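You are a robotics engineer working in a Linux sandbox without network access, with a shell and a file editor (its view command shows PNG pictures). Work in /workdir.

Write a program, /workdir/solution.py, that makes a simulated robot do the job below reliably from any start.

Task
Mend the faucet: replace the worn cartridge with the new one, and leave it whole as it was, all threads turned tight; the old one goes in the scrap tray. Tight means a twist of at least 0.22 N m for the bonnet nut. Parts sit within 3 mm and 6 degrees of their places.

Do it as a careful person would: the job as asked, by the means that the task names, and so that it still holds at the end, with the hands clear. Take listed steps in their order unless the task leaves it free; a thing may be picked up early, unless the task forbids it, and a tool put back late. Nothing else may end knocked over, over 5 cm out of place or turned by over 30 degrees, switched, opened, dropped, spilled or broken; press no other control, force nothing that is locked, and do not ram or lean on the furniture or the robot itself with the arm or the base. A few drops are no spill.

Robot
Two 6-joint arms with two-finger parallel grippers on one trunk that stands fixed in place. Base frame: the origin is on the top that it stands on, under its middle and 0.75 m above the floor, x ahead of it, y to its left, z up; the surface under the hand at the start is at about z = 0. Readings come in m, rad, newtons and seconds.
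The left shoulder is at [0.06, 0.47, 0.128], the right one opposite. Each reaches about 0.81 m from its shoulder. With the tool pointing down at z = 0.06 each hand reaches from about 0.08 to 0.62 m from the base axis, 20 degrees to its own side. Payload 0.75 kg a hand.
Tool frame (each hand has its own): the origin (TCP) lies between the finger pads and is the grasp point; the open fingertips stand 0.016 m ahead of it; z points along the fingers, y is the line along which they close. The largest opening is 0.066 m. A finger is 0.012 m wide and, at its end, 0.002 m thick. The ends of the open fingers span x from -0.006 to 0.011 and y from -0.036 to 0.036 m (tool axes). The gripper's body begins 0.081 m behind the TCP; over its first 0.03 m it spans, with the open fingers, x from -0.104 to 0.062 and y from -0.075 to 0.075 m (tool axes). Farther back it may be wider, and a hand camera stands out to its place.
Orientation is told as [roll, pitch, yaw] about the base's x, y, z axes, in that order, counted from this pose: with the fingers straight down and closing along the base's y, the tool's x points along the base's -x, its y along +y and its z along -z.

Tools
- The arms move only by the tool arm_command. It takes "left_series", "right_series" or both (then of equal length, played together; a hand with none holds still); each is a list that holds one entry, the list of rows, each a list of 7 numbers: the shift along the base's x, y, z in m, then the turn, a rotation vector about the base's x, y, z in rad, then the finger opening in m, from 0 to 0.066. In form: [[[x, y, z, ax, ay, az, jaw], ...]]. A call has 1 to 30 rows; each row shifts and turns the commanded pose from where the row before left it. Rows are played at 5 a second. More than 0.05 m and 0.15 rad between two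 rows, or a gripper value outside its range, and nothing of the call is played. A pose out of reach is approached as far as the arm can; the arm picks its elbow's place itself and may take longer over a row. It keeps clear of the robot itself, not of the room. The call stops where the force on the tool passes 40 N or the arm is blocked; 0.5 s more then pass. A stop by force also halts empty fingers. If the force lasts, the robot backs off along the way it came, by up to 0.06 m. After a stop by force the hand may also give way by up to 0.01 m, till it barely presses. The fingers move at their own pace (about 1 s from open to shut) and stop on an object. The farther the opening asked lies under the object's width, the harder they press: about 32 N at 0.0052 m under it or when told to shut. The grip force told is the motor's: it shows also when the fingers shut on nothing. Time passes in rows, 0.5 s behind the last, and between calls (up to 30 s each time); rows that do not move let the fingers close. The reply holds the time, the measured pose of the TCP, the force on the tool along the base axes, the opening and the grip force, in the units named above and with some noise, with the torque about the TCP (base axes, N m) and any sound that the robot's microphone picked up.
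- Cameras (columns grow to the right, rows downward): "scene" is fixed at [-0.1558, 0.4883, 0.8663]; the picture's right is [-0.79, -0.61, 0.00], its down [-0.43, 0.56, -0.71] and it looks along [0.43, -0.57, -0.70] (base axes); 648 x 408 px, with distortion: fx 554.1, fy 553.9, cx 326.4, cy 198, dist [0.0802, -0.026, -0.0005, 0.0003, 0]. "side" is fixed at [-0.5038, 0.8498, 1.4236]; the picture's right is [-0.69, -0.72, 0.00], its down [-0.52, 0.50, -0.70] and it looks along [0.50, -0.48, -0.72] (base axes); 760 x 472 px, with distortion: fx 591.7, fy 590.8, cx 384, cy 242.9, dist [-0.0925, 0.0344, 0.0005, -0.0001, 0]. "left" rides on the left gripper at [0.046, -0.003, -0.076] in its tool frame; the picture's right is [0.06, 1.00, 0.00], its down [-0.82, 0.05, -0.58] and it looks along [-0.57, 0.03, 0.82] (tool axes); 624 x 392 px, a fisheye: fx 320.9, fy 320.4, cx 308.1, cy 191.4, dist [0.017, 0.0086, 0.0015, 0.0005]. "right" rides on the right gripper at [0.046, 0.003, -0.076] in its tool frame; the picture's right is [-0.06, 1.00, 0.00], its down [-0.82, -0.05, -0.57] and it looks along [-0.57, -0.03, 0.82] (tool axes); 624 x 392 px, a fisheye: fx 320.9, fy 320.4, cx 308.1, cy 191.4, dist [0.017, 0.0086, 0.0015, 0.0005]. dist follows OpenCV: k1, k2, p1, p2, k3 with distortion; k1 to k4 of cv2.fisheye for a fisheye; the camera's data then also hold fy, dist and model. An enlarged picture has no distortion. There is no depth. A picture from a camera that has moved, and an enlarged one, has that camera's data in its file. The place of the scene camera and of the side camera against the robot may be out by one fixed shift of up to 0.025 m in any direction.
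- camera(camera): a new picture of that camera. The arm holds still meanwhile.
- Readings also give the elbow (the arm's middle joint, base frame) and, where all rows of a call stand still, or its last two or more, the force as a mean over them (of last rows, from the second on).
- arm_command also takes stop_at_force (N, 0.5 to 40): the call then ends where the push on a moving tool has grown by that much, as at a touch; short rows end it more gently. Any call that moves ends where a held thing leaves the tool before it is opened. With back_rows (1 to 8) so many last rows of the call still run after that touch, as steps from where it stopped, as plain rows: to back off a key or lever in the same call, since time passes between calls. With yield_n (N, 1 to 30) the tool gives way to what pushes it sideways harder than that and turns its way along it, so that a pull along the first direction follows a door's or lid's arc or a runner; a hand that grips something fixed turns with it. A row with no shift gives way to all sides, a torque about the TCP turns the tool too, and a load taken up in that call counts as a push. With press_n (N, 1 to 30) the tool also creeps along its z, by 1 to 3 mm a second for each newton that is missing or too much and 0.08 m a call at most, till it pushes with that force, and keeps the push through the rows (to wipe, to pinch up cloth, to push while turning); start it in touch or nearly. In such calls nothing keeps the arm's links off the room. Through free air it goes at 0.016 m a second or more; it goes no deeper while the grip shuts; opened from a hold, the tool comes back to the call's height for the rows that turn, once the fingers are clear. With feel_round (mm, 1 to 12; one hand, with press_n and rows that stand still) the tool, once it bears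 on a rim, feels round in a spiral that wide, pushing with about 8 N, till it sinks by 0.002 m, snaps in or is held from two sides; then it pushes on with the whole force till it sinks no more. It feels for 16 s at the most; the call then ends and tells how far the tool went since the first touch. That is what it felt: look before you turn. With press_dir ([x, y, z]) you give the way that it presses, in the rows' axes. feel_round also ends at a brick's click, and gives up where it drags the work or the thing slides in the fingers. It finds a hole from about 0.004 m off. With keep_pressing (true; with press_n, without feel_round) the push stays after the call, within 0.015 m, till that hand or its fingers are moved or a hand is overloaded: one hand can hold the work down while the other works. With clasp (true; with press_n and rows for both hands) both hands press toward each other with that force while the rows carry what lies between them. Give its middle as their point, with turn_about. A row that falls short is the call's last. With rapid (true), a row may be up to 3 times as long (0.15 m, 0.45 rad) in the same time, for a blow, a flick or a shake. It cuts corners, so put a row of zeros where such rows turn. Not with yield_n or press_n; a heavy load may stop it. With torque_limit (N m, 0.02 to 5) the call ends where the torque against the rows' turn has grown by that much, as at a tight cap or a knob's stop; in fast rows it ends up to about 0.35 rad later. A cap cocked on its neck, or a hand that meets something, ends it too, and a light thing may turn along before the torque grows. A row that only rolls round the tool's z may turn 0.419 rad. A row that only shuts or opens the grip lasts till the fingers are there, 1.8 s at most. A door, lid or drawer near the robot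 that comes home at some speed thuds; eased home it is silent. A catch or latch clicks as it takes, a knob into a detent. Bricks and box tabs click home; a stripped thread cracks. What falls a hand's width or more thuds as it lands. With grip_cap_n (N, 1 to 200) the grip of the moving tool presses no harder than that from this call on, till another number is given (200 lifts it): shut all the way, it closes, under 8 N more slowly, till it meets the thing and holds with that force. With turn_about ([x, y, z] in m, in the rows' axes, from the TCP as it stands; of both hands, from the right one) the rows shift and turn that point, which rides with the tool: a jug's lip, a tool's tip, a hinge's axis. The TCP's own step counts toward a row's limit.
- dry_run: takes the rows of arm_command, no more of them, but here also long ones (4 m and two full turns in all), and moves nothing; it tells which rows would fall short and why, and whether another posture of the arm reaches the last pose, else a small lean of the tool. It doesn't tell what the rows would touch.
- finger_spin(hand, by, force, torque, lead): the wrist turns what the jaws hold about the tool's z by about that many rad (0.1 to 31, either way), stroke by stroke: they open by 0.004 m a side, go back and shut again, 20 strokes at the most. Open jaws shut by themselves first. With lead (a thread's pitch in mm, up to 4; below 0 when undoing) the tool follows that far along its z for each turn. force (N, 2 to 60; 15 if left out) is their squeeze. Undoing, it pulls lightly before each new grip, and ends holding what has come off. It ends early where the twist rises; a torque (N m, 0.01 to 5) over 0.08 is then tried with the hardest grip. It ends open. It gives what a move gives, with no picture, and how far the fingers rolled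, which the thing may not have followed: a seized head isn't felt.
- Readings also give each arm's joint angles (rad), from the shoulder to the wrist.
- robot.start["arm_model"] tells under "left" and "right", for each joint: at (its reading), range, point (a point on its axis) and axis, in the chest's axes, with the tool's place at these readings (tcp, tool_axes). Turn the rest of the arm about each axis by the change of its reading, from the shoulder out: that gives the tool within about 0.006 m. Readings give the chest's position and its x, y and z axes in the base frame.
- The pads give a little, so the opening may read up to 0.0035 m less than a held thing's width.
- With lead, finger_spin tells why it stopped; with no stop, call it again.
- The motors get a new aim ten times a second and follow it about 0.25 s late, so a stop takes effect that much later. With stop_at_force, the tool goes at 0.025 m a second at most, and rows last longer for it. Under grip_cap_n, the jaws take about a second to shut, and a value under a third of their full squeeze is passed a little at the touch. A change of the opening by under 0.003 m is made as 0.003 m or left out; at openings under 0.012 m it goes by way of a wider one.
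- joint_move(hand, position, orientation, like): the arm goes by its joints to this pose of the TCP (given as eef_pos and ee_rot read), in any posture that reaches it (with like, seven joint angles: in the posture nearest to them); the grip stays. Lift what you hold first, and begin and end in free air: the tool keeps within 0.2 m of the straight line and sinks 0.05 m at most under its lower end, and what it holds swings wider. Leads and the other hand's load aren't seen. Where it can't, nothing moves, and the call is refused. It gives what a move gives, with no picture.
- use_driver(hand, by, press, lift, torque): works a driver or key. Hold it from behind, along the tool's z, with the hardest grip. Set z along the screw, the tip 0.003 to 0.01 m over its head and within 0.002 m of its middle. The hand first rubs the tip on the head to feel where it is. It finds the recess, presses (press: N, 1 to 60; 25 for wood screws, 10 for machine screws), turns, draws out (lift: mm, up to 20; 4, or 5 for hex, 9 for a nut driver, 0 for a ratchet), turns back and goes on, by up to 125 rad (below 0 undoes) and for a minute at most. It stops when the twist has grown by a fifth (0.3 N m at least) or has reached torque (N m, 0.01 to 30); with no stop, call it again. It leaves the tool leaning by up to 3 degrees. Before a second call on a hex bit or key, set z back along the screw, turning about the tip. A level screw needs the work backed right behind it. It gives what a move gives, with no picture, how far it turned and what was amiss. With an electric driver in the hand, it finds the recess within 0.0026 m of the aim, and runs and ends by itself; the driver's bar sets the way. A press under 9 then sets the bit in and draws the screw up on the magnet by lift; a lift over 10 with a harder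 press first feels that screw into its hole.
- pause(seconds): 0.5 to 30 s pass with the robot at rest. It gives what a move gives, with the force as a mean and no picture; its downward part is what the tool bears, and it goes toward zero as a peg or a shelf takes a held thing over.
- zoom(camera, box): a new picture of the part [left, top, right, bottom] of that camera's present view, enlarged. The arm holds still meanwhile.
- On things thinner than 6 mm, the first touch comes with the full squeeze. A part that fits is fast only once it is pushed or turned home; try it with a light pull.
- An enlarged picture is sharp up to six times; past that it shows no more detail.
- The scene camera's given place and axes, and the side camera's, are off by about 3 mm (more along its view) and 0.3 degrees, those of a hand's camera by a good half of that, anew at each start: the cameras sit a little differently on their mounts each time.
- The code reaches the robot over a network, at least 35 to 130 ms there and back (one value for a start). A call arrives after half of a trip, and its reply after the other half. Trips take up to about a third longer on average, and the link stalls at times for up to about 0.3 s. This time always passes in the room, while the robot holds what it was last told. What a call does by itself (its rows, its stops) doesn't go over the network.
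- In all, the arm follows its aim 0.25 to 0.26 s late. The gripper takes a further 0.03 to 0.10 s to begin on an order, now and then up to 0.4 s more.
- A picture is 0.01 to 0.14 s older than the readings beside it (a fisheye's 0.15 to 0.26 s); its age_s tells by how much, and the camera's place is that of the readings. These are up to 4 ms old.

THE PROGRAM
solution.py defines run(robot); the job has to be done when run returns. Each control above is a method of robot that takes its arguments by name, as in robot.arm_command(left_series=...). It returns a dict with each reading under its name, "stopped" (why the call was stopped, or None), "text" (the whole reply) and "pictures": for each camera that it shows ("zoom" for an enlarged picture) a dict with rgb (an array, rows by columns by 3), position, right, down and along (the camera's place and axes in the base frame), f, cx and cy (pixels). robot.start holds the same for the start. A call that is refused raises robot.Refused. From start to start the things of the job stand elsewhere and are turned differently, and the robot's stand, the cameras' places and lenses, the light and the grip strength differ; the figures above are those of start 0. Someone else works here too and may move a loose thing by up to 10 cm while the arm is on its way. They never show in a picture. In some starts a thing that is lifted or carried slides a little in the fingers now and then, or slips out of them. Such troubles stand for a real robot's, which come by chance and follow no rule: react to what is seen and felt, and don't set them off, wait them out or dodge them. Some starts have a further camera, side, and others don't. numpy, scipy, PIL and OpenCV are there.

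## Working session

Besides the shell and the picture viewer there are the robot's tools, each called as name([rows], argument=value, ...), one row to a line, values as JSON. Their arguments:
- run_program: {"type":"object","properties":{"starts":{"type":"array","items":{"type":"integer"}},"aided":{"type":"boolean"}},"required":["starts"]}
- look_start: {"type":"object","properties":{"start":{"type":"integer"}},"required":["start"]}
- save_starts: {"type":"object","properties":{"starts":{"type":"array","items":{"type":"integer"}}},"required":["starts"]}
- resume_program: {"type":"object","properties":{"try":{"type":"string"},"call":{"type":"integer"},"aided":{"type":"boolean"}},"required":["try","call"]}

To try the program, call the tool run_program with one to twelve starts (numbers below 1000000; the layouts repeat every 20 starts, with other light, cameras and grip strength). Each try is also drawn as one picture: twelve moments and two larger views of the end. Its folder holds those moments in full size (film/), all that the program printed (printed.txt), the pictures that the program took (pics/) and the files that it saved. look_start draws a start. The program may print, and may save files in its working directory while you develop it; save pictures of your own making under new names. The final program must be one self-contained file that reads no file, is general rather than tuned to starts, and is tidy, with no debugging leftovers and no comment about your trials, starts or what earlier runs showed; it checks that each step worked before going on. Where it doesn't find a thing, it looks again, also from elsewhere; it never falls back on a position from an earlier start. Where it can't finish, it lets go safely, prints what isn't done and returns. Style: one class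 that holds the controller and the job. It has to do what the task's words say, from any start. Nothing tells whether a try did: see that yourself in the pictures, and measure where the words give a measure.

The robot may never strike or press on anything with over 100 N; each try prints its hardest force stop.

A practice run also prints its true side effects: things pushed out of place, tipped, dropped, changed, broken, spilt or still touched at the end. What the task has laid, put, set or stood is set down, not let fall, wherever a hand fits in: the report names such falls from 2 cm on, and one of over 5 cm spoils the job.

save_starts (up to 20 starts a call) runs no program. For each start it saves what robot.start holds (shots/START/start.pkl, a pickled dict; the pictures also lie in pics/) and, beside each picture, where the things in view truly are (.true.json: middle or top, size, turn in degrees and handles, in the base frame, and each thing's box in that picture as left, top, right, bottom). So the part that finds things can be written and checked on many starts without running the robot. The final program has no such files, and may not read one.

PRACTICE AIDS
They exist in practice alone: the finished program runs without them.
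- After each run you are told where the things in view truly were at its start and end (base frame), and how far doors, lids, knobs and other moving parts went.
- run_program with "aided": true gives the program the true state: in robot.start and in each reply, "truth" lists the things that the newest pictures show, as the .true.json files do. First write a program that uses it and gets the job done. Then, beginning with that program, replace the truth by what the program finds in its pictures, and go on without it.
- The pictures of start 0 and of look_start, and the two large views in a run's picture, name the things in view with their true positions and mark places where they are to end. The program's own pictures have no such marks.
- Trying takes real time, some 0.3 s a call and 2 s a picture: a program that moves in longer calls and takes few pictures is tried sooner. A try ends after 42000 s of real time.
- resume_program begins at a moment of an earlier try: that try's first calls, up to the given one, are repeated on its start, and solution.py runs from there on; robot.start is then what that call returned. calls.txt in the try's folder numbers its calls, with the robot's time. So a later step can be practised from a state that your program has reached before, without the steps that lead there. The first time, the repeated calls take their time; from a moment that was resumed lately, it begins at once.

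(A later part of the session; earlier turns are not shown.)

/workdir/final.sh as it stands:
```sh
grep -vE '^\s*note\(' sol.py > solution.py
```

```bash
cd /workdir && sed -n 1100,1460p sol.py
```

```text
        rows = [penalty(gap(shape, placed @ grip + WAIST_AHEAD * UP)).reshape(12, 24) for grip in GRIPS[::24]]
        passing = 3 + np.array([np.roll(row, yaw, 1).ravel() for row in rows for yaw in range(24)])
        done = np.select([GRIPS[:, 2, 2] < -0.99, GRIPS[:, 2, 2] < -0.8], [0, 2], np.inf)
        cost = {owner: done + handle, OTHER[owner]: np.full(len(GRIPS), np.inf)}
        for hand in (OTHER[owner], owner) * 2:
            cost[hand] = handle + np.minimum((passing + cost[OTHER[hand]]).min(1), done if hand == owner else np.inf)
        return cost, {hand: (passing + cost[OTHER[hand]]).argmin(1) for hand in SIDE}

    @staticmethod
    def grip_pose(name, place, turn, grip):
        axes = turn @ grip
        return place + PARTS[name]["waist"] * turn[:, 2] - WAIST_AHEAD * axes[..., 2], axes

    def can_go(self, hand, above, goal, axes):
        """Whether the arm gets to a goal from above it, within its range and clear of the robot's body."""
        if any(self.posture(hand, place, axes) is None for place in (goal, above)):
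            return False
        here, turn = self.pose(hand)
        swing = (self.wrist(hand, above, axes) - self.wrist(hand)) * UP
        rows = [[0, 0, 0, *swing], [*(above - here), *rotvec(axes @ (rot(swing) @ turn).T)], [*(goal - above), 0, 0, 0]]
        series = [[*map(float, row), OPEN] for row in rows]
        return "fall short" not in self.robot.dry_run(**{hand + "_series": [series]})["text"]

    def awkwardness(self, name, place, turn, cost):
        """For each grip on a lying part, a penalty for leaning and crowding; infinite if it leads nowhere."""
        tcps, axes = self.grip_pose(name, place, turn, GRIPS)
        lean, own = np.arccos(-axes[:, 2, 2].clip(-1, 1)), np.full(len(GRIPS), np.inf)
        fair = (lean < 0.9) & (np.minimum(*cost.values()) < 50)
        own[fair] = self.crowding(name, tcps[fair], axes[fair], PARTS[name].get("opening", OPEN))
        return own + (lean / 0.5) ** 2

    def push_clear(self, name, place, turn, cost):
        """Pushes a part that lies too cramped for a grip a little way into the open, with shut fingers."""
        waist, options = place + PARTS[name]["waist"] * turn[:, 2], []
        body = place - waist + hull(PARTS[name]) @ turn.T
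        rises = np.arange(0, body[:, 2].max() - 0.005, 0.002)
        for yaw, flip in itertools.product(np.radians(np.arange(0, 360, 15)), (0, np.pi)):
            way, axes = rot(yaw * UP)[:, 0], facing(yaw + flip)
            back = 0.012 - (body @ way).min()
            tcps = waist - back * way + np.outer(rises + 0.016, UP)
            costs = 2 * self.crowding(name, tcps, np.tile(axes, (len(tcps), 1, 1)), 0.0) + 200 * (rises + back)
            after = self.awkwardness(name, place + PUSH * way, turn, cost).min()
            options.append((costs.min() + after, tcps[costs.argmin()], axes, way))
        for hand in SIDE:
            self.stand_aside(hand)
        for (_, tcp, axes, way), hand in itertools.product(sorted(options, key=lambda option: option[0])[:8], SIDE):
            above = np.r_[tcp[:2], TRANSIT]
            if self.can_go(hand, above, tcp, axes):
                note("push", hand, round(_, 1), (tcp * 1000).round(), way.round(2))
                self.jaw[hand] = 0.0
                self.travel(hand, above, axes)
                self.move(hand, tcp + 0.04 * UP, axes)
                if not self.descend(hand, tcp, axes):
                    self.relieve(hand)
                    tcp = self.pose(hand)[0] + 0.001 * UP
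                for _ in range(10):
                    self.steer(hand, tcp + (PUSH + 0.005) * way, axes, 0.004, way)
                self.move(hand, above + PUSH * way, axes, speed=0.015)
                self.grip(hand, OPEN)
                self.lose(name, "had to be pushed clear")

    def first_grip(self, name, place, turn, cost):
        """The hand and grip that lift a lying part best, untried ones first, and the place above it to start from."""
        (tcps, axes), own = self.grip_pose(name, place, turn, GRIPS), self.awkwardness(name, place, turn, cost)
        usable = np.flatnonzero(own < 20)
        total = {hand: own + cost[hand] for hand in SIDE}
        for hand, tried in self.tried_grips:
            total[hand] += 6 * ((axes * tried).sum((1, 2)) > 2.6)
        for _, hand, index in sorted((total[hand][i], hand, i) for hand in SIDE for i in usable):
            above = tcps[index] - 0.06 * axes[index, :, 2]
            above[2] = max(above[2], TRANSIT)
            if self.can_go(hand, above, tcps[index], axes[index]):
                note("grip", hand, divmod(int(index), 24), round(_, 1), round(own[index], 1))
                return hand, GRIPS[index], above
        self.lose(name, "lies out of reach")

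    def look_along(self, hand, name, place, turn, grip):
        """Looks at a part from the line on which the fingers will close in; fits it as it is and end over end."""
        goal, axes = self.grip_pose(name, place, turn, grip)
        self.move(hand, goal - 0.06 * axes[:, 2], axes, rest=2)
        view, fits = self.look(hand), []
        for way in (turn, turn * [1, -1, -1]):
            origin = place + (turn - way)[:, 2] * PARTS[name]["waist"]
            poses = [(origin + rise * axes[:, 2], way) for rise in (-0.005, 0, 0.005)]
            fits.append(self.settle(name, [view], poses, lattice(0.012, 0.002) @ axes.T, 3, 0.04)[0])
        note("along", (axes.T @ (fits[0][0] - place) * 1000).round(1), np.degrees(rotvec(axes.T @ fits[0][1] @ turn.T @ axes)).round(1), round(fits[0][2], 2), round(fits[1][2], 2), fits[0][0])
        return view, *fits

    def seize(self, hand, name, place, turn, grip):
        """Moves in along the fingers and grips a part at its waist."""
        (goal, axes), opening = self.grip_pose(name, place, turn, grip), self.jaw[hand]
        width = self.grip(hand, 0.0) if self.approach(hand, goal, axes, -axes[:, 2]) else 0.0
        note("seize", width)
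        if abs(width + 0.001 - 2 * PARTS[name]["solids"][0][0]) > 0.003:
            self.grip(hand, opening)
            self.move(hand, goal - 0.06 * axes[:, 2], axes, speed=0.01)
            return False
        here, axes = self.pose(hand)
        offset = axes.T @ (place - here) * [1, 0, 1] + [0, 1, 0] * (axes.T @ (place - goal))
        self.held[hand] = name, offset, axes.T @ turn
        return True

    def pick_up(self, name, place, turn, cost):
        """Lifts a part however it lies, once a close look agrees with the pose that the grip was chosen for."""
        views = self.best_views(PARTS[name], self.views, place)[:2]
        for least in (GOOD_FIT, FAINT_FIT, 0.7 * FAINT_FIT):
            for hand in SIDE:
                self.stand_aside(hand)
            hand, grip, above = self.first_grip(name, place, turn, cost)
            self.tried_grips.append((hand, turn @ grip))
            self.travel(hand, above, turn @ grip)
            view, (*near, score), flipped = self.look_along(hand, name, place, turn, grip)
            near[0][2] = max(near[0][2], -(hull({"solids": PARTS[name]["solids"]}) @ near[1][2]).min())
            self.grip(hand, PARTS[name].get("opening", OPEN))
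            if score > max(least, flipped[2] - 0.02) and self.seize(hand, name, *near, grip):
                self.tried_grips.clear()
                here, axes = self.pose(hand)
                self.move(hand, here + 0.02 * UP, axes, speed=0.005)
                self.move(hand, above, axes, speed=0.015)
                return self.look(hand)
            self.jaw[hand] = OPEN
            self.move(hand, above, turn @ grip)
            views += [view, view]
            rest = (place + hull(PARTS[name]) @ turn.T)[:, 2].min()
            place, turn, _ = self.locate(name, views, np.r_[(place + PARTS[name]["waist"] * turn[:, 2])[:2], rest])
        self.lose(name, "could not be gripped")

    def meet(self, giver, grip):
        """Brings the hands together where both reach the held part most easily; gives the part's pose there."""
        name, offset, inner = self.held[giver]
        waist, second = offset + PARTS[name]["waist"] * inner[:, 2], inner @ grip
        level = Rotation.align_vectors([[0, -SIDE[giver], 0]], [unit(UP - second[:, 2])])[0].as_matrix()
        options = []
        for spin in np.arange(0, 6.2, 0.26):
            axes = rot([0, spin, 0]) @ level
            postures = [self.posture(giver, MEETING - axes @ waist, axes)]
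            postures += [self.posture(OTHER[giver], MEETING - back * axes @ second[:, 2], axes @ second)
                         for back in (0.01, 0.12)]
            if all(angles is not None for angles in postures):
                strain = sum(angles[3] ** 2 + angles[5] ** 2 for angles in postures[:2])
                options.append((axes[2, 2] + (axes @ second)[2, 2] + 0.05 * strain, MEETING - axes @ waist, axes))
        for _, *pose in sorted(options, key=lambda option: option[0]):
            note("meet", round(_, 2))
            with contextlib.suppress(self.robot.Refused):
                self.swing(giver, *pose)
                here, axes = self.pose(giver)
                goal, second = self.grip_pose(name, here + axes @ offset, axes @ inner, grip)
                self.swing(OTHER[giver], goal - 0.1 * second[:, 2], second)
                return here + axes @ offset, axes @ inner
        raise RuntimeError(f"the hands cannot meet on the {name}")

    def hand_over(self, giver, grip):
        """Passes the held part to the other hand, which takes it with this grip."""
        taker, name = OTHER[giver], self.held[giver][0]
        self.stand_aside(taker)
        self.swing(giver, np.array([0.26, 0.16 * SIDE[giver], 0.28]), facing(0))
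        place, turn = self.meet(giver, grip)
        *near, score = self.look_along(taker, name, place, turn, grip)[1]
        taken = self.seize(taker, name, *(near if score > GOOD_FIT else (place, turn)), grip)
        if taken:
            del self.held[giver]
            self.grip(giver, OPEN)
        free = giver if taken else taker
        here, axes = self.pose(free)
        self.move(free, here - 0.09 * axes[:, 2], axes, speed=0.01)
        self.swing(free, np.array([0.26, 0.3 * SIDE[free], 0.28]), facing(0))
        self.swing(OTHER[free], np.array([0.26, -0.16 * SIDE[free], 0.28]), facing(0))
        self.look(OTHER[free])

    def recover(self, name):
        """Finds a lost part, rights it by passing it between the hands, and puts it away."""
        owner = self.owner(name)
        cost, following = self.routes(name, owner)
        if not self.held:
            place, turn = self.seek(name)
            waist = place + PARTS[name]["waist"] * turn[:, 2]
            if name == "worn cartridge" and self.in_tray(waist):
                self.places[name] = waist, 0.0
                return
            if self.on_seat(name, place, turn):
                self.fitted.append(name)
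                self.slack[name] = max(place[2] - PARTS[name]["seat"], 0.0)
                del self.places[name]
                return self.remove(name)
            cramped = waist[2] < 0.06 and self.awkwardness(name, place, turn, cost).min() > 7
            if cramped and self.pushed.count(name) < 3:
                self.pushed.append(name)
                self.push_clear(name, place, turn, cost)
            self.pick_up(name, place, turn, cost)
        for passes in range(5):
            (hand, (_, _, inner)), = self.held.items()
            if hand == owner and inner[2, 2] < -0.75:
                return self.put_away(hand)
            if passes < 4:
                self.hand_over(hand, GRIPS[following[hand][np.einsum("nij,ji->n", GRIPS, inner).argmax()]])
        self.lay_down(hand)
        self.lose(name, "could not be righted")

    # ---- the job ----

    def owner(self, name):
        """The hand that works a part: each cartridge by the side of its tray, the rest by the side of the faucet."""
        nearer = "left" if self.places["faucet"][0][1] > 0 else "right"
        return {"worn cartridge": "right", "new cartridge": "left"}.get(name, nearer)

    def prepare(self, name):
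        """The hand for a part and the lean that it needs; the other hand stands aside."""
        hand = self.owner(name)
        if self.pose(OTHER[hand])[0][1] * SIDE[hand] > -0.45:
            self.stand_aside(OTHER[hand])
        return hand, self.least_lean(hand, self.places["faucet"][0]) if "cartridge" in name else 0.0

    def in_tray(self, point):
        place, yaw = self.places["scrap tray"]
        return (abs((point - place) @ rot(yaw * UP)) < [0.042, 0.052, 0.04]).all()

    def put_away(self, hand):
        name = self.held[hand][0]
        if name == "worn cartridge":
            self.find(hand, "scrap tray", self.hand_for(hand, *self.places["scrap tray"])[1])
            self.set_down(hand, self.places["scrap tray"][0] + TRAY_FLOOR * UP)
        else:
            self.set_down(hand, self.parking_spot(hand, name))

    def remove(self, name):
        """Takes a part off the faucet and puts it away."""
        hand, lean = self.prepare(name)
        if name in self.fitted:
            hold = self.take(hand, name, lean)
            if name == "nut":
                self.unscrew(hand)
            else:
                self.held[hand] = hold
                if not self.pull_off(hand, 0.5 * ("cartridge" in name)):
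                    raise RuntimeError(f"the {name} does not come off")
        if not self.places.get(name, True):
            self.recover(name)
        elif hand in self.held:
            self.put_away(hand)
        if name == "worn cartridge":
            self.find(hand, "scrap tray", self.hand_axes(hand, "scrap tray"))
            if not self.in_tray(self.places[name][0]):
                self.lose(name, "is not in the scrap tray")

    def handy(self, hand, name, lean):
        """Whether the hand has the room and the reach for its usual grip on a standing part."""
        tcp, axes = self.places[name][0] + PARTS[name]["grip"] * UP, self.hand_axes(hand, name, lean)
        return (self.crowding(name, tcp[None], axes[None])[0] < penalty(0.0)
                and self.posture(hand, np.r_[tcp[:2], TRANSIT - 0.02], axes) is not None)

    def sits(self, hand, name, lean=0.0):
        """Whether a fitted part is down on its seat and points the right way."""
        view = self.find(hand, "faucet", self.hand_axes(hand, "faucet", lean))
        place, yaw = self.places["faucet"]
        seat, free = place + PARTS[name]["seat"] * UP, [0.001, 0.001, 0.004, 0, 0, 0.1 * (name == "lever")]
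        found, axes, score = max((self.refine(PARTS[name], [view], seat + rise * UP, rot(yaw * UP), free)
                                  for rise in (0, 0.007)), key=lambda fit: fit[2])
        note("seated", name, ((found - seat) * 1000).round(1), round(np.degrees(wrap(heading(axes) - yaw)), 1), round(score, 2))
        high = found[2] - seat[2] > 0.003 + PARTS[name].get("sink", 0.001)
        self.slack[name] = (found[2] - seat[2]) * high
        return score > GOOD_FIT and not high and abs(wrap(heading(axes) - yaw)) < np.radians(4)

    def fit(self, name):
        """Puts a part on the faucet and checks that it sits."""
        hand, lean = self.prepare(name)
        if name not in self.fitted:
            if not self.places[name]:
                self.recover(name)
                hand, lean = self.prepare(name)
            elif hand not in self.held and not self.handy(hand, name, lean):
                self.lose(name, "stands where the hand cannot take it")
            if hand not in self.held:
                self.held[hand] = self.take(hand, name, lean)
                here, axes = self.pose(hand)
                self.move(hand, here + 0.03 * UP, axes, speed=0.01)
            self.put_on(hand)
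        elif name == "nut":
            self.take(hand, name)
        if name == "nut":
            self.tighten(hand)
        if self.jaw[hand] < OPEN:
            self.let_go(hand)
        sits = self.sits(hand, name, lean)
        if name == "lever" and not self.snapped:
            self.press_lever(hand)
            sits = self.sits(hand, name) and self.snapped
        if not sits and self.refitted.count(name) < 2:
            self.refitted.append(name)
            self.remove(name)
            raise RuntimeError(f"the {name} did not sit right")
        if not sits:
            print(f"Not done: the {name} does not seem to sit right.")

    def back_off(self):
        """Frees both hands from what they touch and raises them."""
        for hand in SIDE:
            if hand not in self.held and self.jaw[hand] < OPEN:
                self.let_go(hand)
            here, axes = self.pose(hand)
            for _ in range(12):
                if self.pose(hand)[0][2] > TRANSIT - 0.015:
                    break
                self.steer(hand, np.r_[here[:2], TRANSIT], axes, 0.02)
        for hand in sorted(SIDE, key=lambda hand: hand in self.held):
            here, axes = self.pose(hand)
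            if here[2] > MEETING[2] - 0.03 and axes[2, 2] > -0.85:
                self.move(hand, here - 0.08 * axes[:, 2], axes, speed=0.01)
                self.swing(hand, np.array([0.26, 0.3 * SIDE[hand], 0.28]), facing(0))

    def explore(self, _):
        """Takes the first survey, and learns the arms and the bench from it."""
        self.height_error = dict.fromkeys(SIDE, 0.0)
        views = self.survey()
        if self.study(views) < 60:
            self.overlook("table's pattern")
        self.gauge(views)
        self.take_stock(views)
        note(self.height_error)
        self.first_views, self.stale = views, False

    def retire(self, _):
        """Lays down what the hands still hold and takes them clear."""
        self.back_off()
        for hand in list(self.held):
            self.lay_down(hand)
        for hand in SIDE:
            self.stand_aside(hand)

    def attempt(self, step, name):
        """Works at a step; after a trouble, frees the hands, surveys anew if things have moved, and tries again."""
        for count in range(7):
            try:
                if count:
                    self.back_off()
                if count in (2, 5) and name in PARTS and not self.held:
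                    self.forget(name)
                if self.stale and step in (self.remove, self.fit):
                    self.take_stock(self.survey())
                    self.stale = False
                step(name)
                return True
            except Exception as trouble:
                print(f"Trouble: {trouble}.")
                note("TROUBLE", trouble, "" if isinstance(trouble, RuntimeError) else _tb.format_exc())
        return False

    def work(self):
        steps = [(self.explore, "bench")]
        steps += [(self.remove, name) for name in ("lever", "dome", "nut", "worn cartridge")]
        steps += [(self.fit, name) for name in ("new cartridge", "nut", "dome", "lever")]
        while steps and self.attempt(*steps[0]):
            del steps[0]
        if steps:
            print("Not done:", ", ".join(f"{step.__name__} the {name}" for step, name in steps))
        if not self.attempt(self.retire, "hands"):
            print("Not done: take the hands clear")


def run(robot):
    Mender(robot).work()
```

```bash
cd /workdir && bash final.sh && python3 -c "import solution; print('ok')" && grep -c note solution.py; awk 'length>120' solution.py; grep -n "_tb\|open(\|pickle\|truth" solution.py; python3 -m pyflakes solution.py 2>&1 | head; wc -l solution.py; cp solution.py dev/sol_v12_final.py
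```

```text
ok
0
python3.13: No module named pyflakes
1441 solution.py
```

run_program(starts=[116,117,118,119,120,122])

```text
start 116: the program ran to its end; ended at 1079 s after 774 calls; force stops 0; side effects: none; picture: runs/049_start116/film.png
truly, at the start (base frame, m): spare faucet middle [0.206, -0.004, 0.05], turned -137.0 degrees; new cartridge middle [0.284, 0.21, 0.042], turned 99.0 degrees; trim dome middle [0.226, -0.025, 0.105], turned -137.0 degrees; mixer lever middle [0.208, -0.006, 0.144], turned -137.0 degrees; scrap tray top [0.266, -0.256, 0.004], turned -93.0 degrees; scrap tray middle [0.266, -0.256, 0.013], turned -93.0 degrees; faucet leaflet middle [0.483, 0.04, 0.133], turned -85.0 degrees; parts tray middle [0.244, 0.25, 0.005], turned -96.0 degrees
truly, at the end (base frame, m): spare faucet middle [0.207, -0.012, 0.05], turned -140.0 degrees; new cartridge middle [0.226, -0.034, 0.104], turned 75.0 degrees; trim dome middle [0.226, -0.035, 0.105], turned -140.0 degrees; bonnet nut middle [0.225, -0.034, 0.102], turned 128.0 degrees; mixer lever middle [0.209, -0.014, 0.144], turned -141.0 degrees; worn cartridge middle [0.267, -0.259, 0.042], turned -167.0 degrees; scrap tray top [0.266, -0.256, 0.004], turned -93.0 degrees; orange t-shirt middle [0.336, 0.503, 0.036], its own corners (two of the hem, then the upper outer ends) [[0.34, 0.424, 0.005], [0.332, 0.496, 0.005], [0.434, 0.552, 0.005], [0.259, 0.448, 0.005]], the middle of its top edge [0.359, 0.587, 0.009], 21% lying open; washing tub middle [0.345, 0.5, 0.035], turned -90.0 degrees; parts tray middle [0.244, 0.25, 0.005], turned -96.0 degrees; scrap tray middle [0.266, -0.256, 0.013], turned -93.0 degrees
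The nut is tight at 0.39 N m.
Trouble: the lever is not where it stood.
Trouble: the lever stands where the hand cannot take it.

start 117: the program ran to its end; ended at 980 s after 749 calls; force stops 0; side effects: none; picture: runs/049_start117/film.png
truly, at the start (base frame, m): spare faucet middle [0.273, 0.047, 0.05], turned -127.0 degrees; new cartridge middle [0.383, 0.229, 0.042], turned -88.0 degrees; trim dome middle [0.296, 0.029, 0.105], turned -127.0 degrees; mixer lever middle [0.275, 0.045, 0.144], turned -127.0 degrees; scrap tray top [0.327, -0.189, 0.004], turned -71.0 degrees; scrap tray middle [0.327, -0.189, 0.013], turned -71.0 degrees; parts tray middle [0.336, 0.287, 0.005], turned -88.0 degrees; faucet leaflet middle [0.583, 0.052, 0.133], turned -84.0 degrees
truly, at the end (base frame, m): spare faucet middle [0.273, 0.046, 0.05], turned -128.0 degrees; new cartridge middle [0.296, 0.028, 0.104], turned -115.0 degrees; trim dome middle [0.295, 0.028, 0.105], turned -121.0 degrees; mixer lever middle [0.275, 0.045, 0.144], turned -129.0 degrees; worn cartridge middle [0.327, -0.19, 0.042], turned -144.0 degrees; scrap tray top [0.327, -0.189, 0.004], turned -71.0 degrees; orange t-shirt middle [0.436, 0.553, 0.036], its own corners (two of the hem, then the upper outer ends) [[0.44, 0.474, 0.005], [0.432, 0.546, 0.005], [0.534, 0.602, 0.005], [0.359, 0.498, 0.005]], the middle of its top edge [0.459, 0.637, 0.009], 21% lying open; washing tub middle [0.445, 0.55, 0.035], turned -90.0 degrees; parts tray middle [0.336, 0.287, 0.005], turned -88.0 degrees; scrap tray middle [0.327, -0.189, 0.013], turned -71.0 degrees
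Trouble: the lever slipped out of the fingers.
The nut is tight at 0.36 N m.

start 118: the program ran to its end; ended at 825 s after 634 calls; force stops 0; side effects: none; picture: runs/049_start118/film.png
truly, at the start (base frame, m): spare faucet middle [0.321, -0.057, 0.05], turned -62.0 degrees; new cartridge middle [0.354, 0.179, 0.042], turned 160.0 degrees; trim dome middle [0.347, -0.044, 0.105], turned -62.0 degrees; mixer lever middle [0.324, -0.056, 0.144], turned -62.0 degrees; scrap tray top [0.369, -0.3, 0.004], turned -74.0 degrees; scrap tray middle [0.369, -0.3, 0.013], turned -74.0 degrees; parts tray middle [0.347, 0.193, 0.005], turned -87.0 degrees; faucet leaflet middle [0.582, -0.152, 0.133], turned -83.0 degrees
truly, at the end (base frame, m): spare faucet middle [0.316, -0.06, 0.05], turned -61.0 degrees; new cartridge middle [0.342, -0.045, 0.104], turned 150.0 degrees; trim dome middle [0.343, -0.044, 0.105], turned -63.0 degrees; bonnet nut middle [0.342, -0.045, 0.102], turned -138.0 degrees; mixer lever middle [0.319, -0.058, 0.144], turned -62.0 degrees; worn cartridge middle [0.366, -0.3, 0.042], turned -96.0 degrees; scrap tray top [0.369, -0.3, 0.004], turned -74.0 degrees; orange t-shirt middle [0.436, 0.453, 0.036], its own corners (two of the hem, then the upper outer ends) [[0.44, 0.374, 0.005], [0.432, 0.446, 0.005], [0.534, 0.502, 0.005], [0.359, 0.398, 0.005]], the middle of its top edge [0.459, 0.537, 0.009], 21% lying open; washing tub middle [0.445, 0.45, 0.035], turned -90.0 degrees; scrap tray middle [0.369, -0.3, 0.013], turned -74.0 degrees; parts tray middle [0.347, 0.193, 0.005], turned -87.0 degrees
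The nut is tight at 0.39 N m.

start 119: the program ran to its end; ended at 965 s after 736 calls; force stops 0; side effects: none; picture: runs/049_start119/film.png
truly, at the start (base frame, m): spare faucet middle [0.261, -0.081, 0.05], turned -93.0 degrees; new cartridge middle [0.384, 0.166, 0.042], turned 95.0 degrees; trim dome middle [0.29, -0.083, 0.105], turned -93.0 degrees; mixer lever middle [0.264, -0.082, 0.144], turned -93.0 degrees; scrap tray top [0.339, -0.314, 0.004], turned -70.0 degrees; scrap tray middle [0.339, -0.314, 0.013], turned -70.0 degrees; faucet leaflet middle [0.582, -0.142, 0.133], turned -92.0 degrees; parts tray middle [0.358, 0.198, 0.005], turned -79.0 degrees
truly, at the end (base frame, m): spare faucet middle [0.265, -0.096, 0.05], turned -102.0 degrees; new cartridge middle [0.293, -0.102, 0.104], turned 70.0 degrees; trim dome middle [0.294, -0.103, 0.105], turned -38.0 degrees; mixer lever middle [0.268, -0.096, 0.144], turned -103.0 degrees; worn cartridge middle [0.337, -0.314, 0.042], turned -123.0 degrees; scrap tray top [0.339, -0.314, 0.004], turned -70.0 degrees; orange t-shirt middle [0.436, 0.453, 0.036], its own corners (two of the hem, then the upper outer ends) [[0.44, 0.374, 0.005], [0.432, 0.446, 0.005], [0.534, 0.502, 0.005], [0.359, 0.398, 0.005]], the middle of its top edge [0.459, 0.537, 0.009], 21% lying open; washing tub middle [0.445, 0.45, 0.035], turned -90.0 degrees; scrap tray middle [0.339, -0.314, 0.013], turned -70.0 degrees; parts tray middle [0.358, 0.198, 0.005], turned -79.0 degrees
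The nut is tight at 0.42 N m.
Trouble: the fingers did not close on the dome.
Trouble: the dome is not where it stood.

start 120: the program ran to its end; ended at 952 s after 762 calls; force stops 0; side effects: none; picture: runs/049_start120/film.png
truly, at the start (base frame, m): spare faucet middle [0.339, -0.077, 0.05], turned -90.0 degrees; new cartridge middle [0.307, 0.145, 0.042], turned 156.0 degrees; trim dome middle [0.368, -0.077, 0.105], turned -90.0 degrees; mixer lever middle [0.342, -0.077, 0.144], turned -90.0 degrees; scrap tray top [0.368, -0.296, 0.004], turned -90.0 degrees; scrap tray middle [0.368, -0.296, 0.013], turned -90.0 degrees; parts tray middle [0.351, 0.206, 0.005], turned -94.0 degrees; faucet leaflet middle [0.566, -0.048, 0.133], turned -87.0 degrees
truly, at the end (base frame, m): spare faucet middle [0.343, -0.084, 0.05], turned -94.0 degrees; new cartridge middle [0.372, -0.086, 0.104], turned 146.0 degrees; trim dome middle [0.371, -0.086, 0.105], turned -95.0 degrees; mixer lever middle [0.346, -0.084, 0.144], turned -96.0 degrees; worn cartridge middle [0.368, -0.296, 0.042], turned -116.0 degrees; scrap tray top [0.368, -0.296, 0.004], turned -90.0 degrees; orange t-shirt middle [0.436, 0.453, 0.036], its own corners (two of the hem, then the upper outer ends) [[0.44, 0.374, 0.005], [0.432, 0.446, 0.005], [0.534, 0.502, 0.005], [0.359, 0.398, 0.005]], the middle of its top edge [0.459, 0.537, 0.009], 21% lying open; washing tub middle [0.445, 0.45, 0.035], turned -90.0 degrees; scrap tray middle [0.368, -0.296, 0.013], turned -90.0 degrees; parts tray middle [0.351, 0.206, 0.005], turned -94.0 degrees
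Trouble: the fingers did not close on the nut.
Trouble: the nut is not where it stood.
The nut is tight at 0.36 N m.

start 122: the program ran to its end; ended at 985 s after 734 calls; force stops 0; side effects: none; picture: runs/049_start122/film.png
truly, at the start (base frame, m): spare faucet middle [0.191, 0.019, 0.05], turned -88.0 degrees; new cartridge middle [0.202, 0.295, 0.042], turned -137.0 degrees; trim dome middle [0.221, 0.02, 0.105], turned -88.0 degrees; mixer lever middle [0.194, 0.019, 0.144], turned -88.0 degrees; scrap tray top [0.272, -0.211, 0.004], turned -75.0 degrees; faucet leaflet middle [0.47, 0.121, 0.133], turned -87.0 degrees; scrap tray middle [0.272, -0.211, 0.013], turned -75.0 degrees; parts tray middle [0.203, 0.28, 0.005], turned -95.0 degrees
truly, at the end (base frame, m): spare faucet middle [0.193, 0.028, 0.05], turned -85.0 degrees; new cartridge middle [0.223, 0.03, 0.104], turned -153.0 degrees; trim dome middle [0.223, 0.03, 0.105], turned -85.0 degrees; mixer lever middle [0.196, 0.027, 0.144], turned -84.0 degrees; worn cartridge middle [0.271, -0.209, 0.042], turned -118.0 degrees; scrap tray top [0.272, -0.211, 0.004], turned -75.0 degrees; orange t-shirt middle [0.336, 0.553, 0.036], its own corners (two of the hem, then the upper outer ends) [[0.34, 0.474, 0.005], [0.332, 0.546, 0.005], [0.434, 0.602, 0.005], [0.259, 0.498, 0.005]], the middle of its top edge [0.359, 0.637, 0.009], 21% lying open; washing tub middle [0.345, 0.55, 0.035], turned -90.0 degrees; parts tray middle [0.203, 0.28, 0.005], turned -95.0 degrees; scrap tray middle [0.272, -0.211, 0.013], turned -75.0 degrees
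Trouble: the fingers did not close on the nut.
Trouble: the nut is not where it stood.
The nut is tight at 0.39 N m.
```

View /workdir/runs/049_start116/film.png

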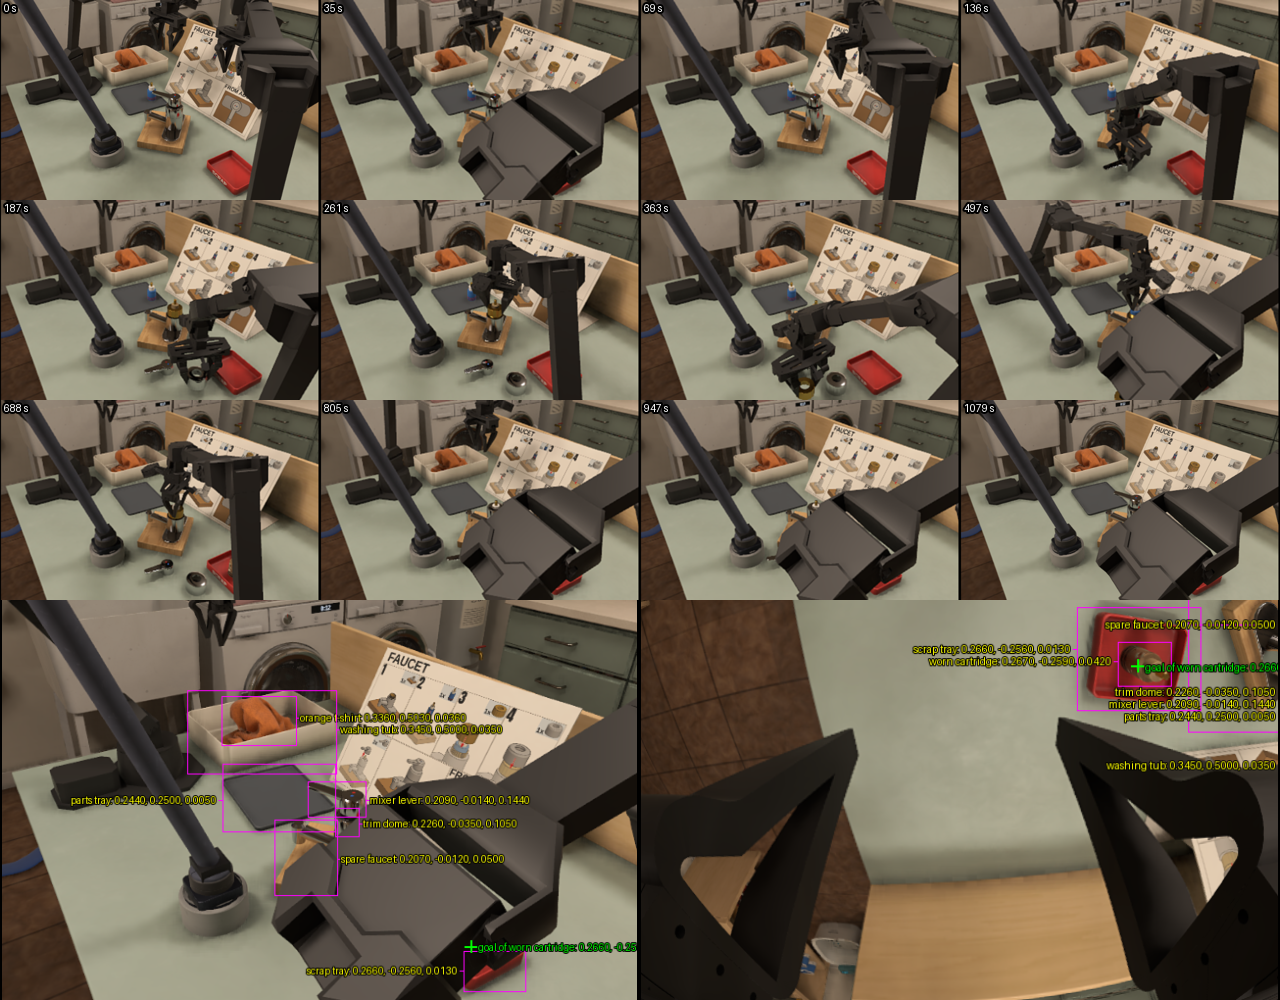

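View /workdir/runs/049_start119/film.png

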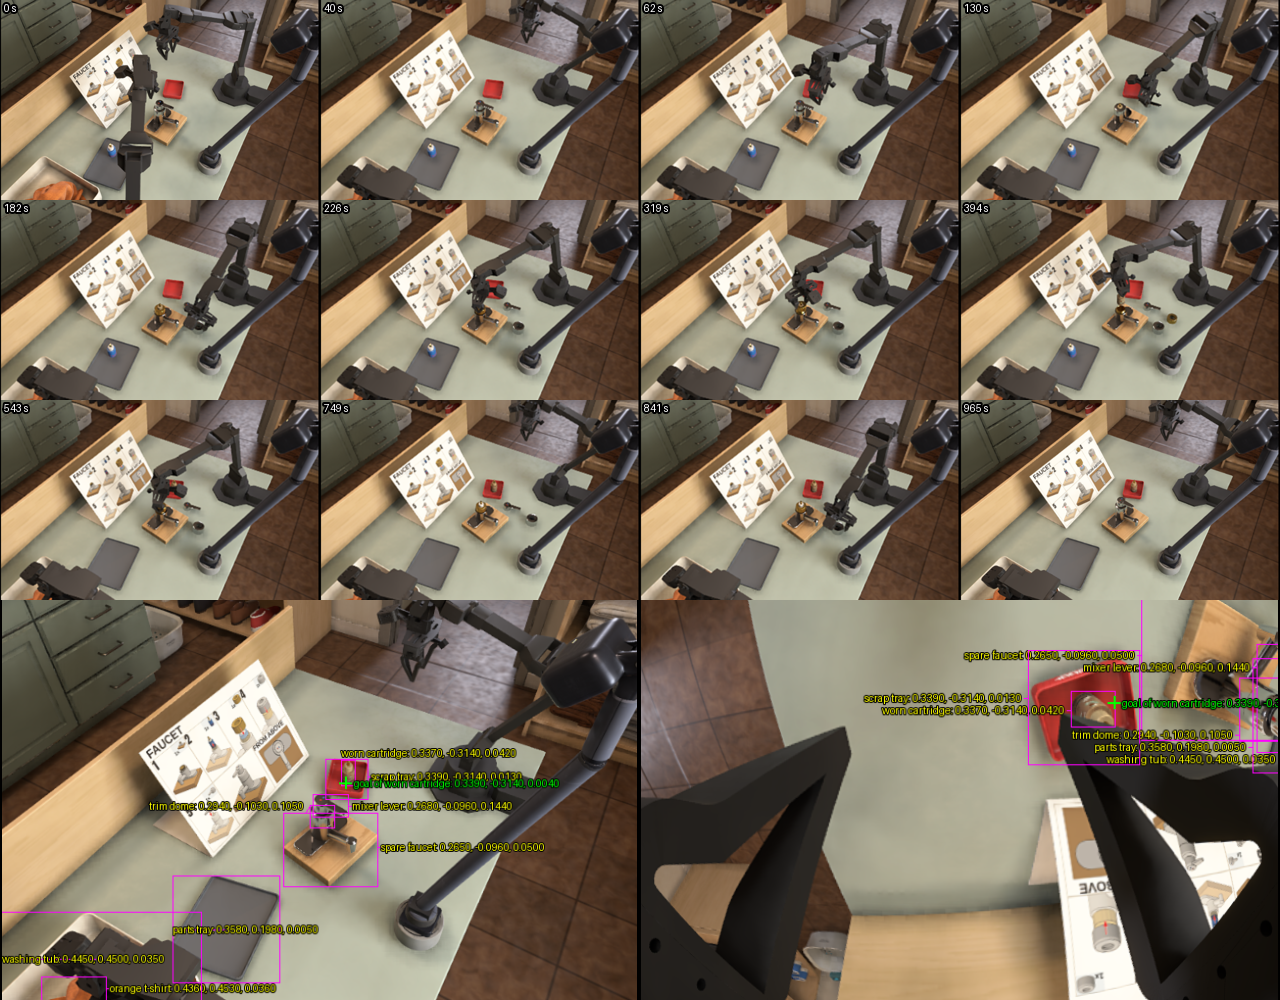

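```bash
cd /workdir && ls runs/049_start119 && for s in 116 117 118 119 120 122; do echo == $s; cat runs/049_start$s/printed.txt; done; head -20 runs/049_start119/calls.txt
```

```text
calls.txt
film
film.png
pics
printed.txt
solution.py
== 116
The nut is tight at 0.39 N m.
Trouble: the lever is not where it stood.
Trouble: the lever stands where the hand cannot take it.
== 117
Trouble: the lever slipped out of the fingers.
The nut is tight at 0.36 N m.
== 118
The nut is tight at 0.39 N m.
== 119
The nut is tight at 0.42 N m.
Trouble: the fingers did not close on the dome.
Trouble: the dome is not where it stood.
== 120
Trouble: the fingers did not close on the nut.
Trouble: the nut is not where it stood.
The nut is tight at 0.36 N m.
== 122
Trouble: the fingers did not close on the nut.
Trouble: the nut is not where it stood.
The nut is tight at 0.39 N m.
1 3.8 s arm_command
2 6.4 s arm_command
3 8.8 s arm_command
4 8.9 s camera
5 11.1 s arm_command
6 11.2 s camera
7 13.6 s arm_command
8 13.7 s camera
9 15.7 s arm_command
10 15.7 s camera
11 18.4 s arm_command
12 18.4 s camera
13 21.2 s arm_command
14 21.3 s camera
15 23.7 s arm_command
16 23.8 s camera
17 26.8 s arm_command
18 26.9 s camera
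19 28.9 s arm_command
20 28.9 s camera
```

View /workdir/runs/049_start117/film.png

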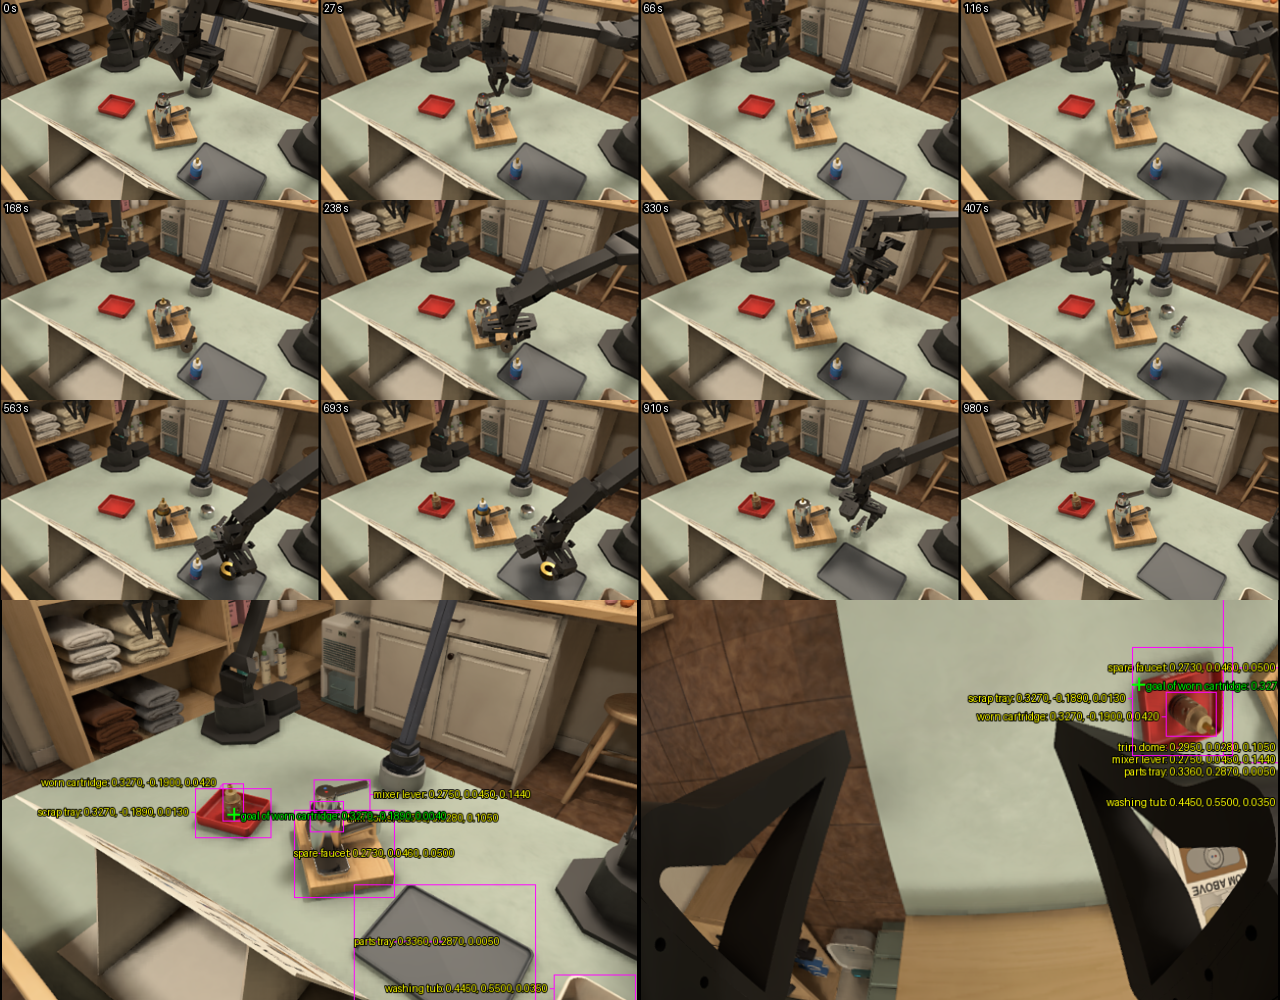

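View /workdir/runs/049_start120/film.png

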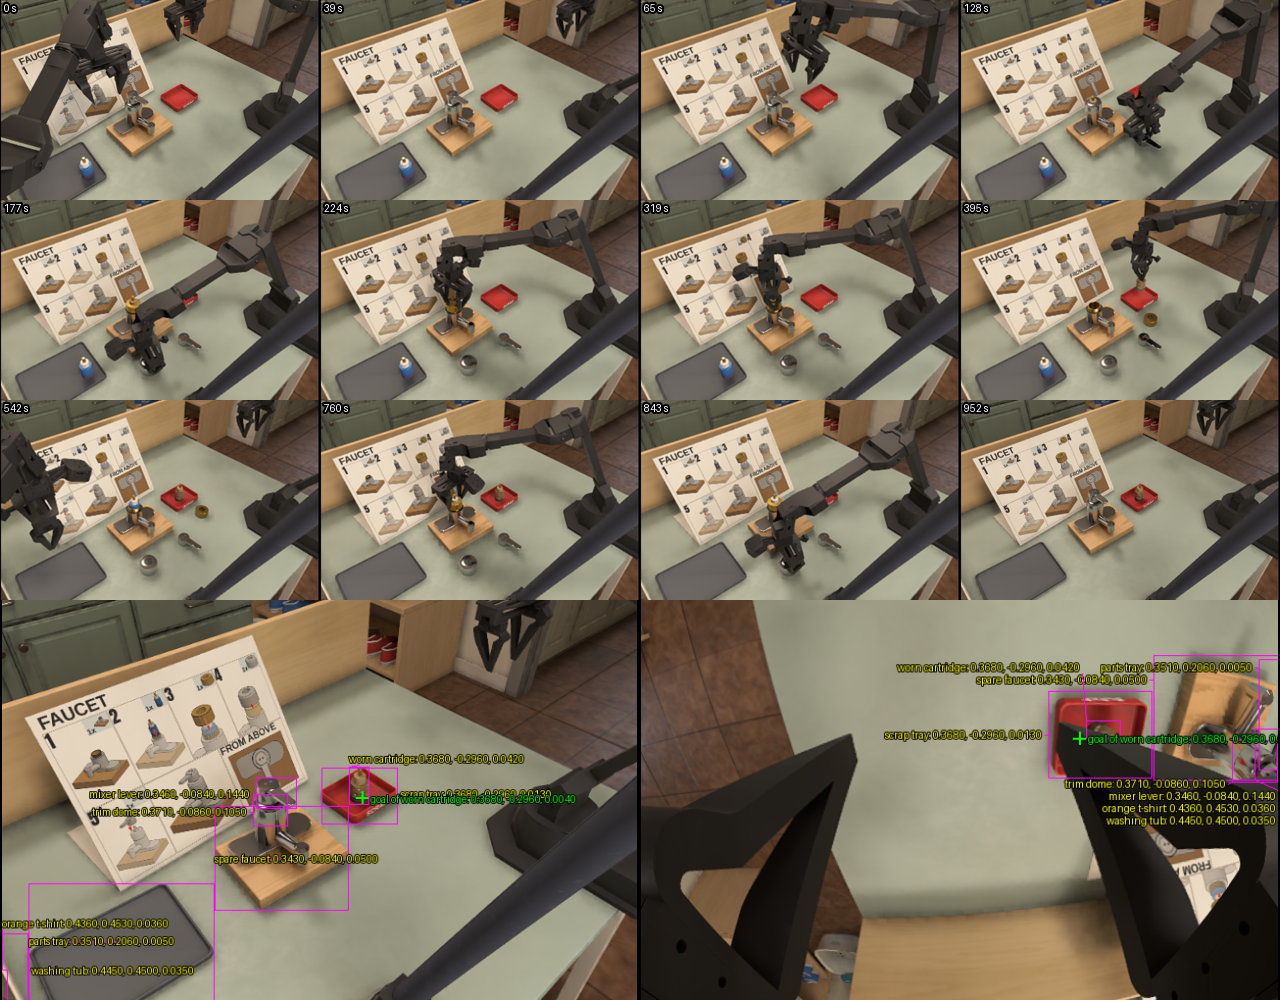

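```bash
cd /workdir && cat mont.py; for s in 119 120 122 116; do echo == $s; ls runs/049_start$s/pics | grep png | tr '\n' ' '; echo; done
```

```text
import sys,cv2,numpy as np
def mont(files,out,cols=2,w=None):
    ims=[cv2.imread(f) if isinstance(f,str) else f for f in files]
    if w: ims=[cv2.resize(i,(w,int(i.shape[0]*w/i.shape[1])),interpolation=cv2.INTER_AREA if w<i.shape[1] else cv2.INTER_CUBIC) for i in ims]
    H=max(i.shape[0] for i in ims);W=max(i.shape[1] for i in ims)
    rows=(len(ims)+cols-1)//cols
    M=np.zeros((rows*H,cols*W,3),np.uint8)
    for k,i in enumerate(ims):
        M[k//cols*H:k//cols*H+i.shape[0],k%cols*W:k%cols*W+i.shape[1]]=i
    cv2.imwrite(out,M)
if __name__=='__main__':
    mont(sys.argv[4:],sys.argv[1],int(sys.argv[2]),int(sys.argv[3]) or None)
== 119
000_left.png 000_right.png 000_scene.png 000_side.png 005_left.png 007_left.png 010_left.png 012_left.png 014_left.png 017_left.png 019_left.png 022_left.png 024_left.png 026_left.png 029_left.png 034_right.png 036_right.png 039_right.png 041_right.png 043_right.png 046_right.png 049_right.png 051_right.png 054_right.png 056_right.png 058_right.png 064_right.png 090_right.png 110_right.png 114_right.png 142_right.png 163_right.png 166_right.png 181_right.png 194_right.png 209_right.png 223_right.png 237_right.png 248_right.png 269_right.png 287_right.png 290_right.png 317_right.png 320_right.png 341_right.png 343_right.png 347_left.png 363_left.png 416_left.png 420_right.png 435_right.png 461_right.png 473_right.png 487_right.png 499_right.png 515_right.png 533_right.png 536_right.png 561_right.png 571_left.png 573_left.png 575_left.png 577_left.png 579_left.png 581_left.png 583_left.png 585_left.png 587_left.png 589_left.png 591_left.png 596_right.png 598_right.png 600_right.png 602_right.png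 604_right.png 606_right.png 608_right.png 610_right.png 612_right.png 614_right.png 616_right.png 625_right.png 642_right.png 645_right.png 666_right.png 668_right.png 683_right.png 715_right.png 718_right.png 732_right.png 759_right.png 786_right.png 
== 120
000_left.png 000_right.png 000_scene.png 000_side.png 005_left.png 007_left.png 010_left.png 012_left.png 014_left.png 017_left.png 019_left.png 022_left.png 024_left.png 026_left.png 029_left.png 034_right.png 036_right.png 039_right.png 041_right.png 043_right.png 046_right.png 048_right.png 051_right.png 053_right.png 055_right.png 058_right.png 064_right.png 083_right.png 107_right.png 110_right.png 135_right.png 158_right.png 161_right.png 176_right.png 189_right.png 202_right.png 218_right.png 237_right.png 248_right.png 276_right.png 296_right.png 299_right.png 326_right.png 330_right.png 350_right.png 352_right.png 357_left.png 371_left.png 425_left.png 430_right.png 455_right.png 464_left.png 466_left.png 468_left.png 471_left.png 473_left.png 475_left.png 477_left.png 479_left.png 481_left.png 483_left.png 485_left.png 489_right.png 491_right.png 494_right.png 496_right.png 498_right.png 500_right.png 502_right.png 504_right.png 506_right.png 508_right.png 510_right.png 519_right.png 537_right.png 540_right.png 560_right.png 562_right.png 577_right.png 606_right.png 622_right.png 636_right.png 650_right.png 664_right.png 689_right.png 692_right.png 707_right.png 739_right.png 742_right.png 757_right.png 786_right.png 812_right.png 
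== 122
000_left.png 000_right.png 000_scene.png 000_side.png 005_left.png 007_left.png 010_left.png 012_left.png 014_left.png 017_left.png 019_left.png 022_left.png 024_left.png 026_left.png 029_left.png 034_right.png 036_right.png 039_right.png 041_right.png 043_right.png 046_right.png 048_right.png 051_right.png 053_right.png 055_right.png 058_right.png 064_left.png 090_left.png 112_left.png 116_left.png 146_left.png 164_left.png 168_left.png 182_left.png 194_left.png 208_left.png 221_left.png 235_left.png 247_left.png 266_left.png 287_left.png 291_right.png 318_right.png 321_right.png 342_right.png 344_right.png 348_left.png 363_left.png 404_left.png 408_left.png 432_left.png 441_left.png 443_left.png 445_left.png 447_left.png 449_left.png 452_left.png 454_left.png 456_left.png 458_left.png 460_left.png 462_left.png 466_right.png 468_right.png 470_right.png 472_right.png 475_right.png 477_right.png 479_right.png 481_right.png 483_right.png 485_right.png 487_right.png 497_left.png 515_left.png 520_left.png 542_left.png 546_left.png 561_left.png 585_left.png 598_left.png 614_left.png 626_left.png 639_left.png 665_left.png 668_left.png 682_left.png 713_left.png 716_left.png 730_left.png 756_left.png 783_left.png 
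== 116
000_left.png 000_right.png 000_scene.png 000_side.png 005_left.png 007_left.png 010_left.png 012_left.png 015_left.png 017_left.png 020_left.png 022_left.png 025_left.png 027_left.png 029_left.png 035_right.png 037_right.png 040_right.png 042_right.png 045_right.png 047_right.png 050_right.png 052_right.png 055_right.png 057_right.png 059_right.png 067_right.png 088_right.png 109_right.png 113_right.png 144_right.png 163_right.png 166_right.png 183_right.png 196_right.png 212_right.png 226_right.png 239_right.png 252_right.png 274_right.png 292_right.png 296_right.png 323_right.png 326_right.png 347_right.png 349_right.png 354_left.png 368_left.png 413_left.png 417_right.png 432_right.png 458_right.png 470_right.png 484_right.png 498_right.png 512_right.png 541_right.png 544_right.png 558_right.png 591_right.png 594_right.png 605_left.png 607_left.png 609_left.png 611_left.png 613_left.png 615_left.png 617_left.png 619_left.png 621_left.png 623_left.png 625_left.png 630_right.png 632_right.png 634_right.png 636_right.png 638_right.png 640_right.png 642_right.png 644_right.png 646_right.png 648_right.png 650_right.png 657_left.png 659_left.png 661_left.png 663_left.png 665_left.png 667_left.png 669_left.png 671_left.png 673_left.png 675_left.png 677_left.png 681_right.png 683_right.png 685_right.png 687_right.png 690_right.png 692_right.png 694_right.png 696_right.png 698_right.png 700_right.png 702_right.png 711_right.png 730_right.png 733_right.png 753_right.png 757_right.png 771_right.png 795_right.png 827_right.png 
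```

```bash
cd /workdir && python3 mont.py m1.png 3 420 runs/049_start119/pics/163_right.png runs/049_start119/pics/536_right.png runs/049_start119/pics/561_right.png runs/049_start120/pics/296_right.png runs/049_start120/pics/430_right.png runs/049_start120/pics/455_right.png runs/049_start122/pics/287_left.png runs/049_start122/pics/408_left.png runs/049_start122/pics/432_left.png runs/049_start116/pics/109_right.png runs/049_start116/pics/594_right.png runs/049_start116/pics/711_right.png
```

```text
(no output)
```

View /workdir/m1.png

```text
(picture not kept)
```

```bash
cd /workdir && python3 - <<'E'
import cv2, numpy as np
a=[cv2.imread(f'runs/049_start{s}/film.png')[600:] for s in (118,122)]
cv2.imwrite('m2.png',np.vstack(a))
E
cmp solution.py runs/049_start116/solution.py && echo same
```

```text
same
```

View /workdir/m2.png

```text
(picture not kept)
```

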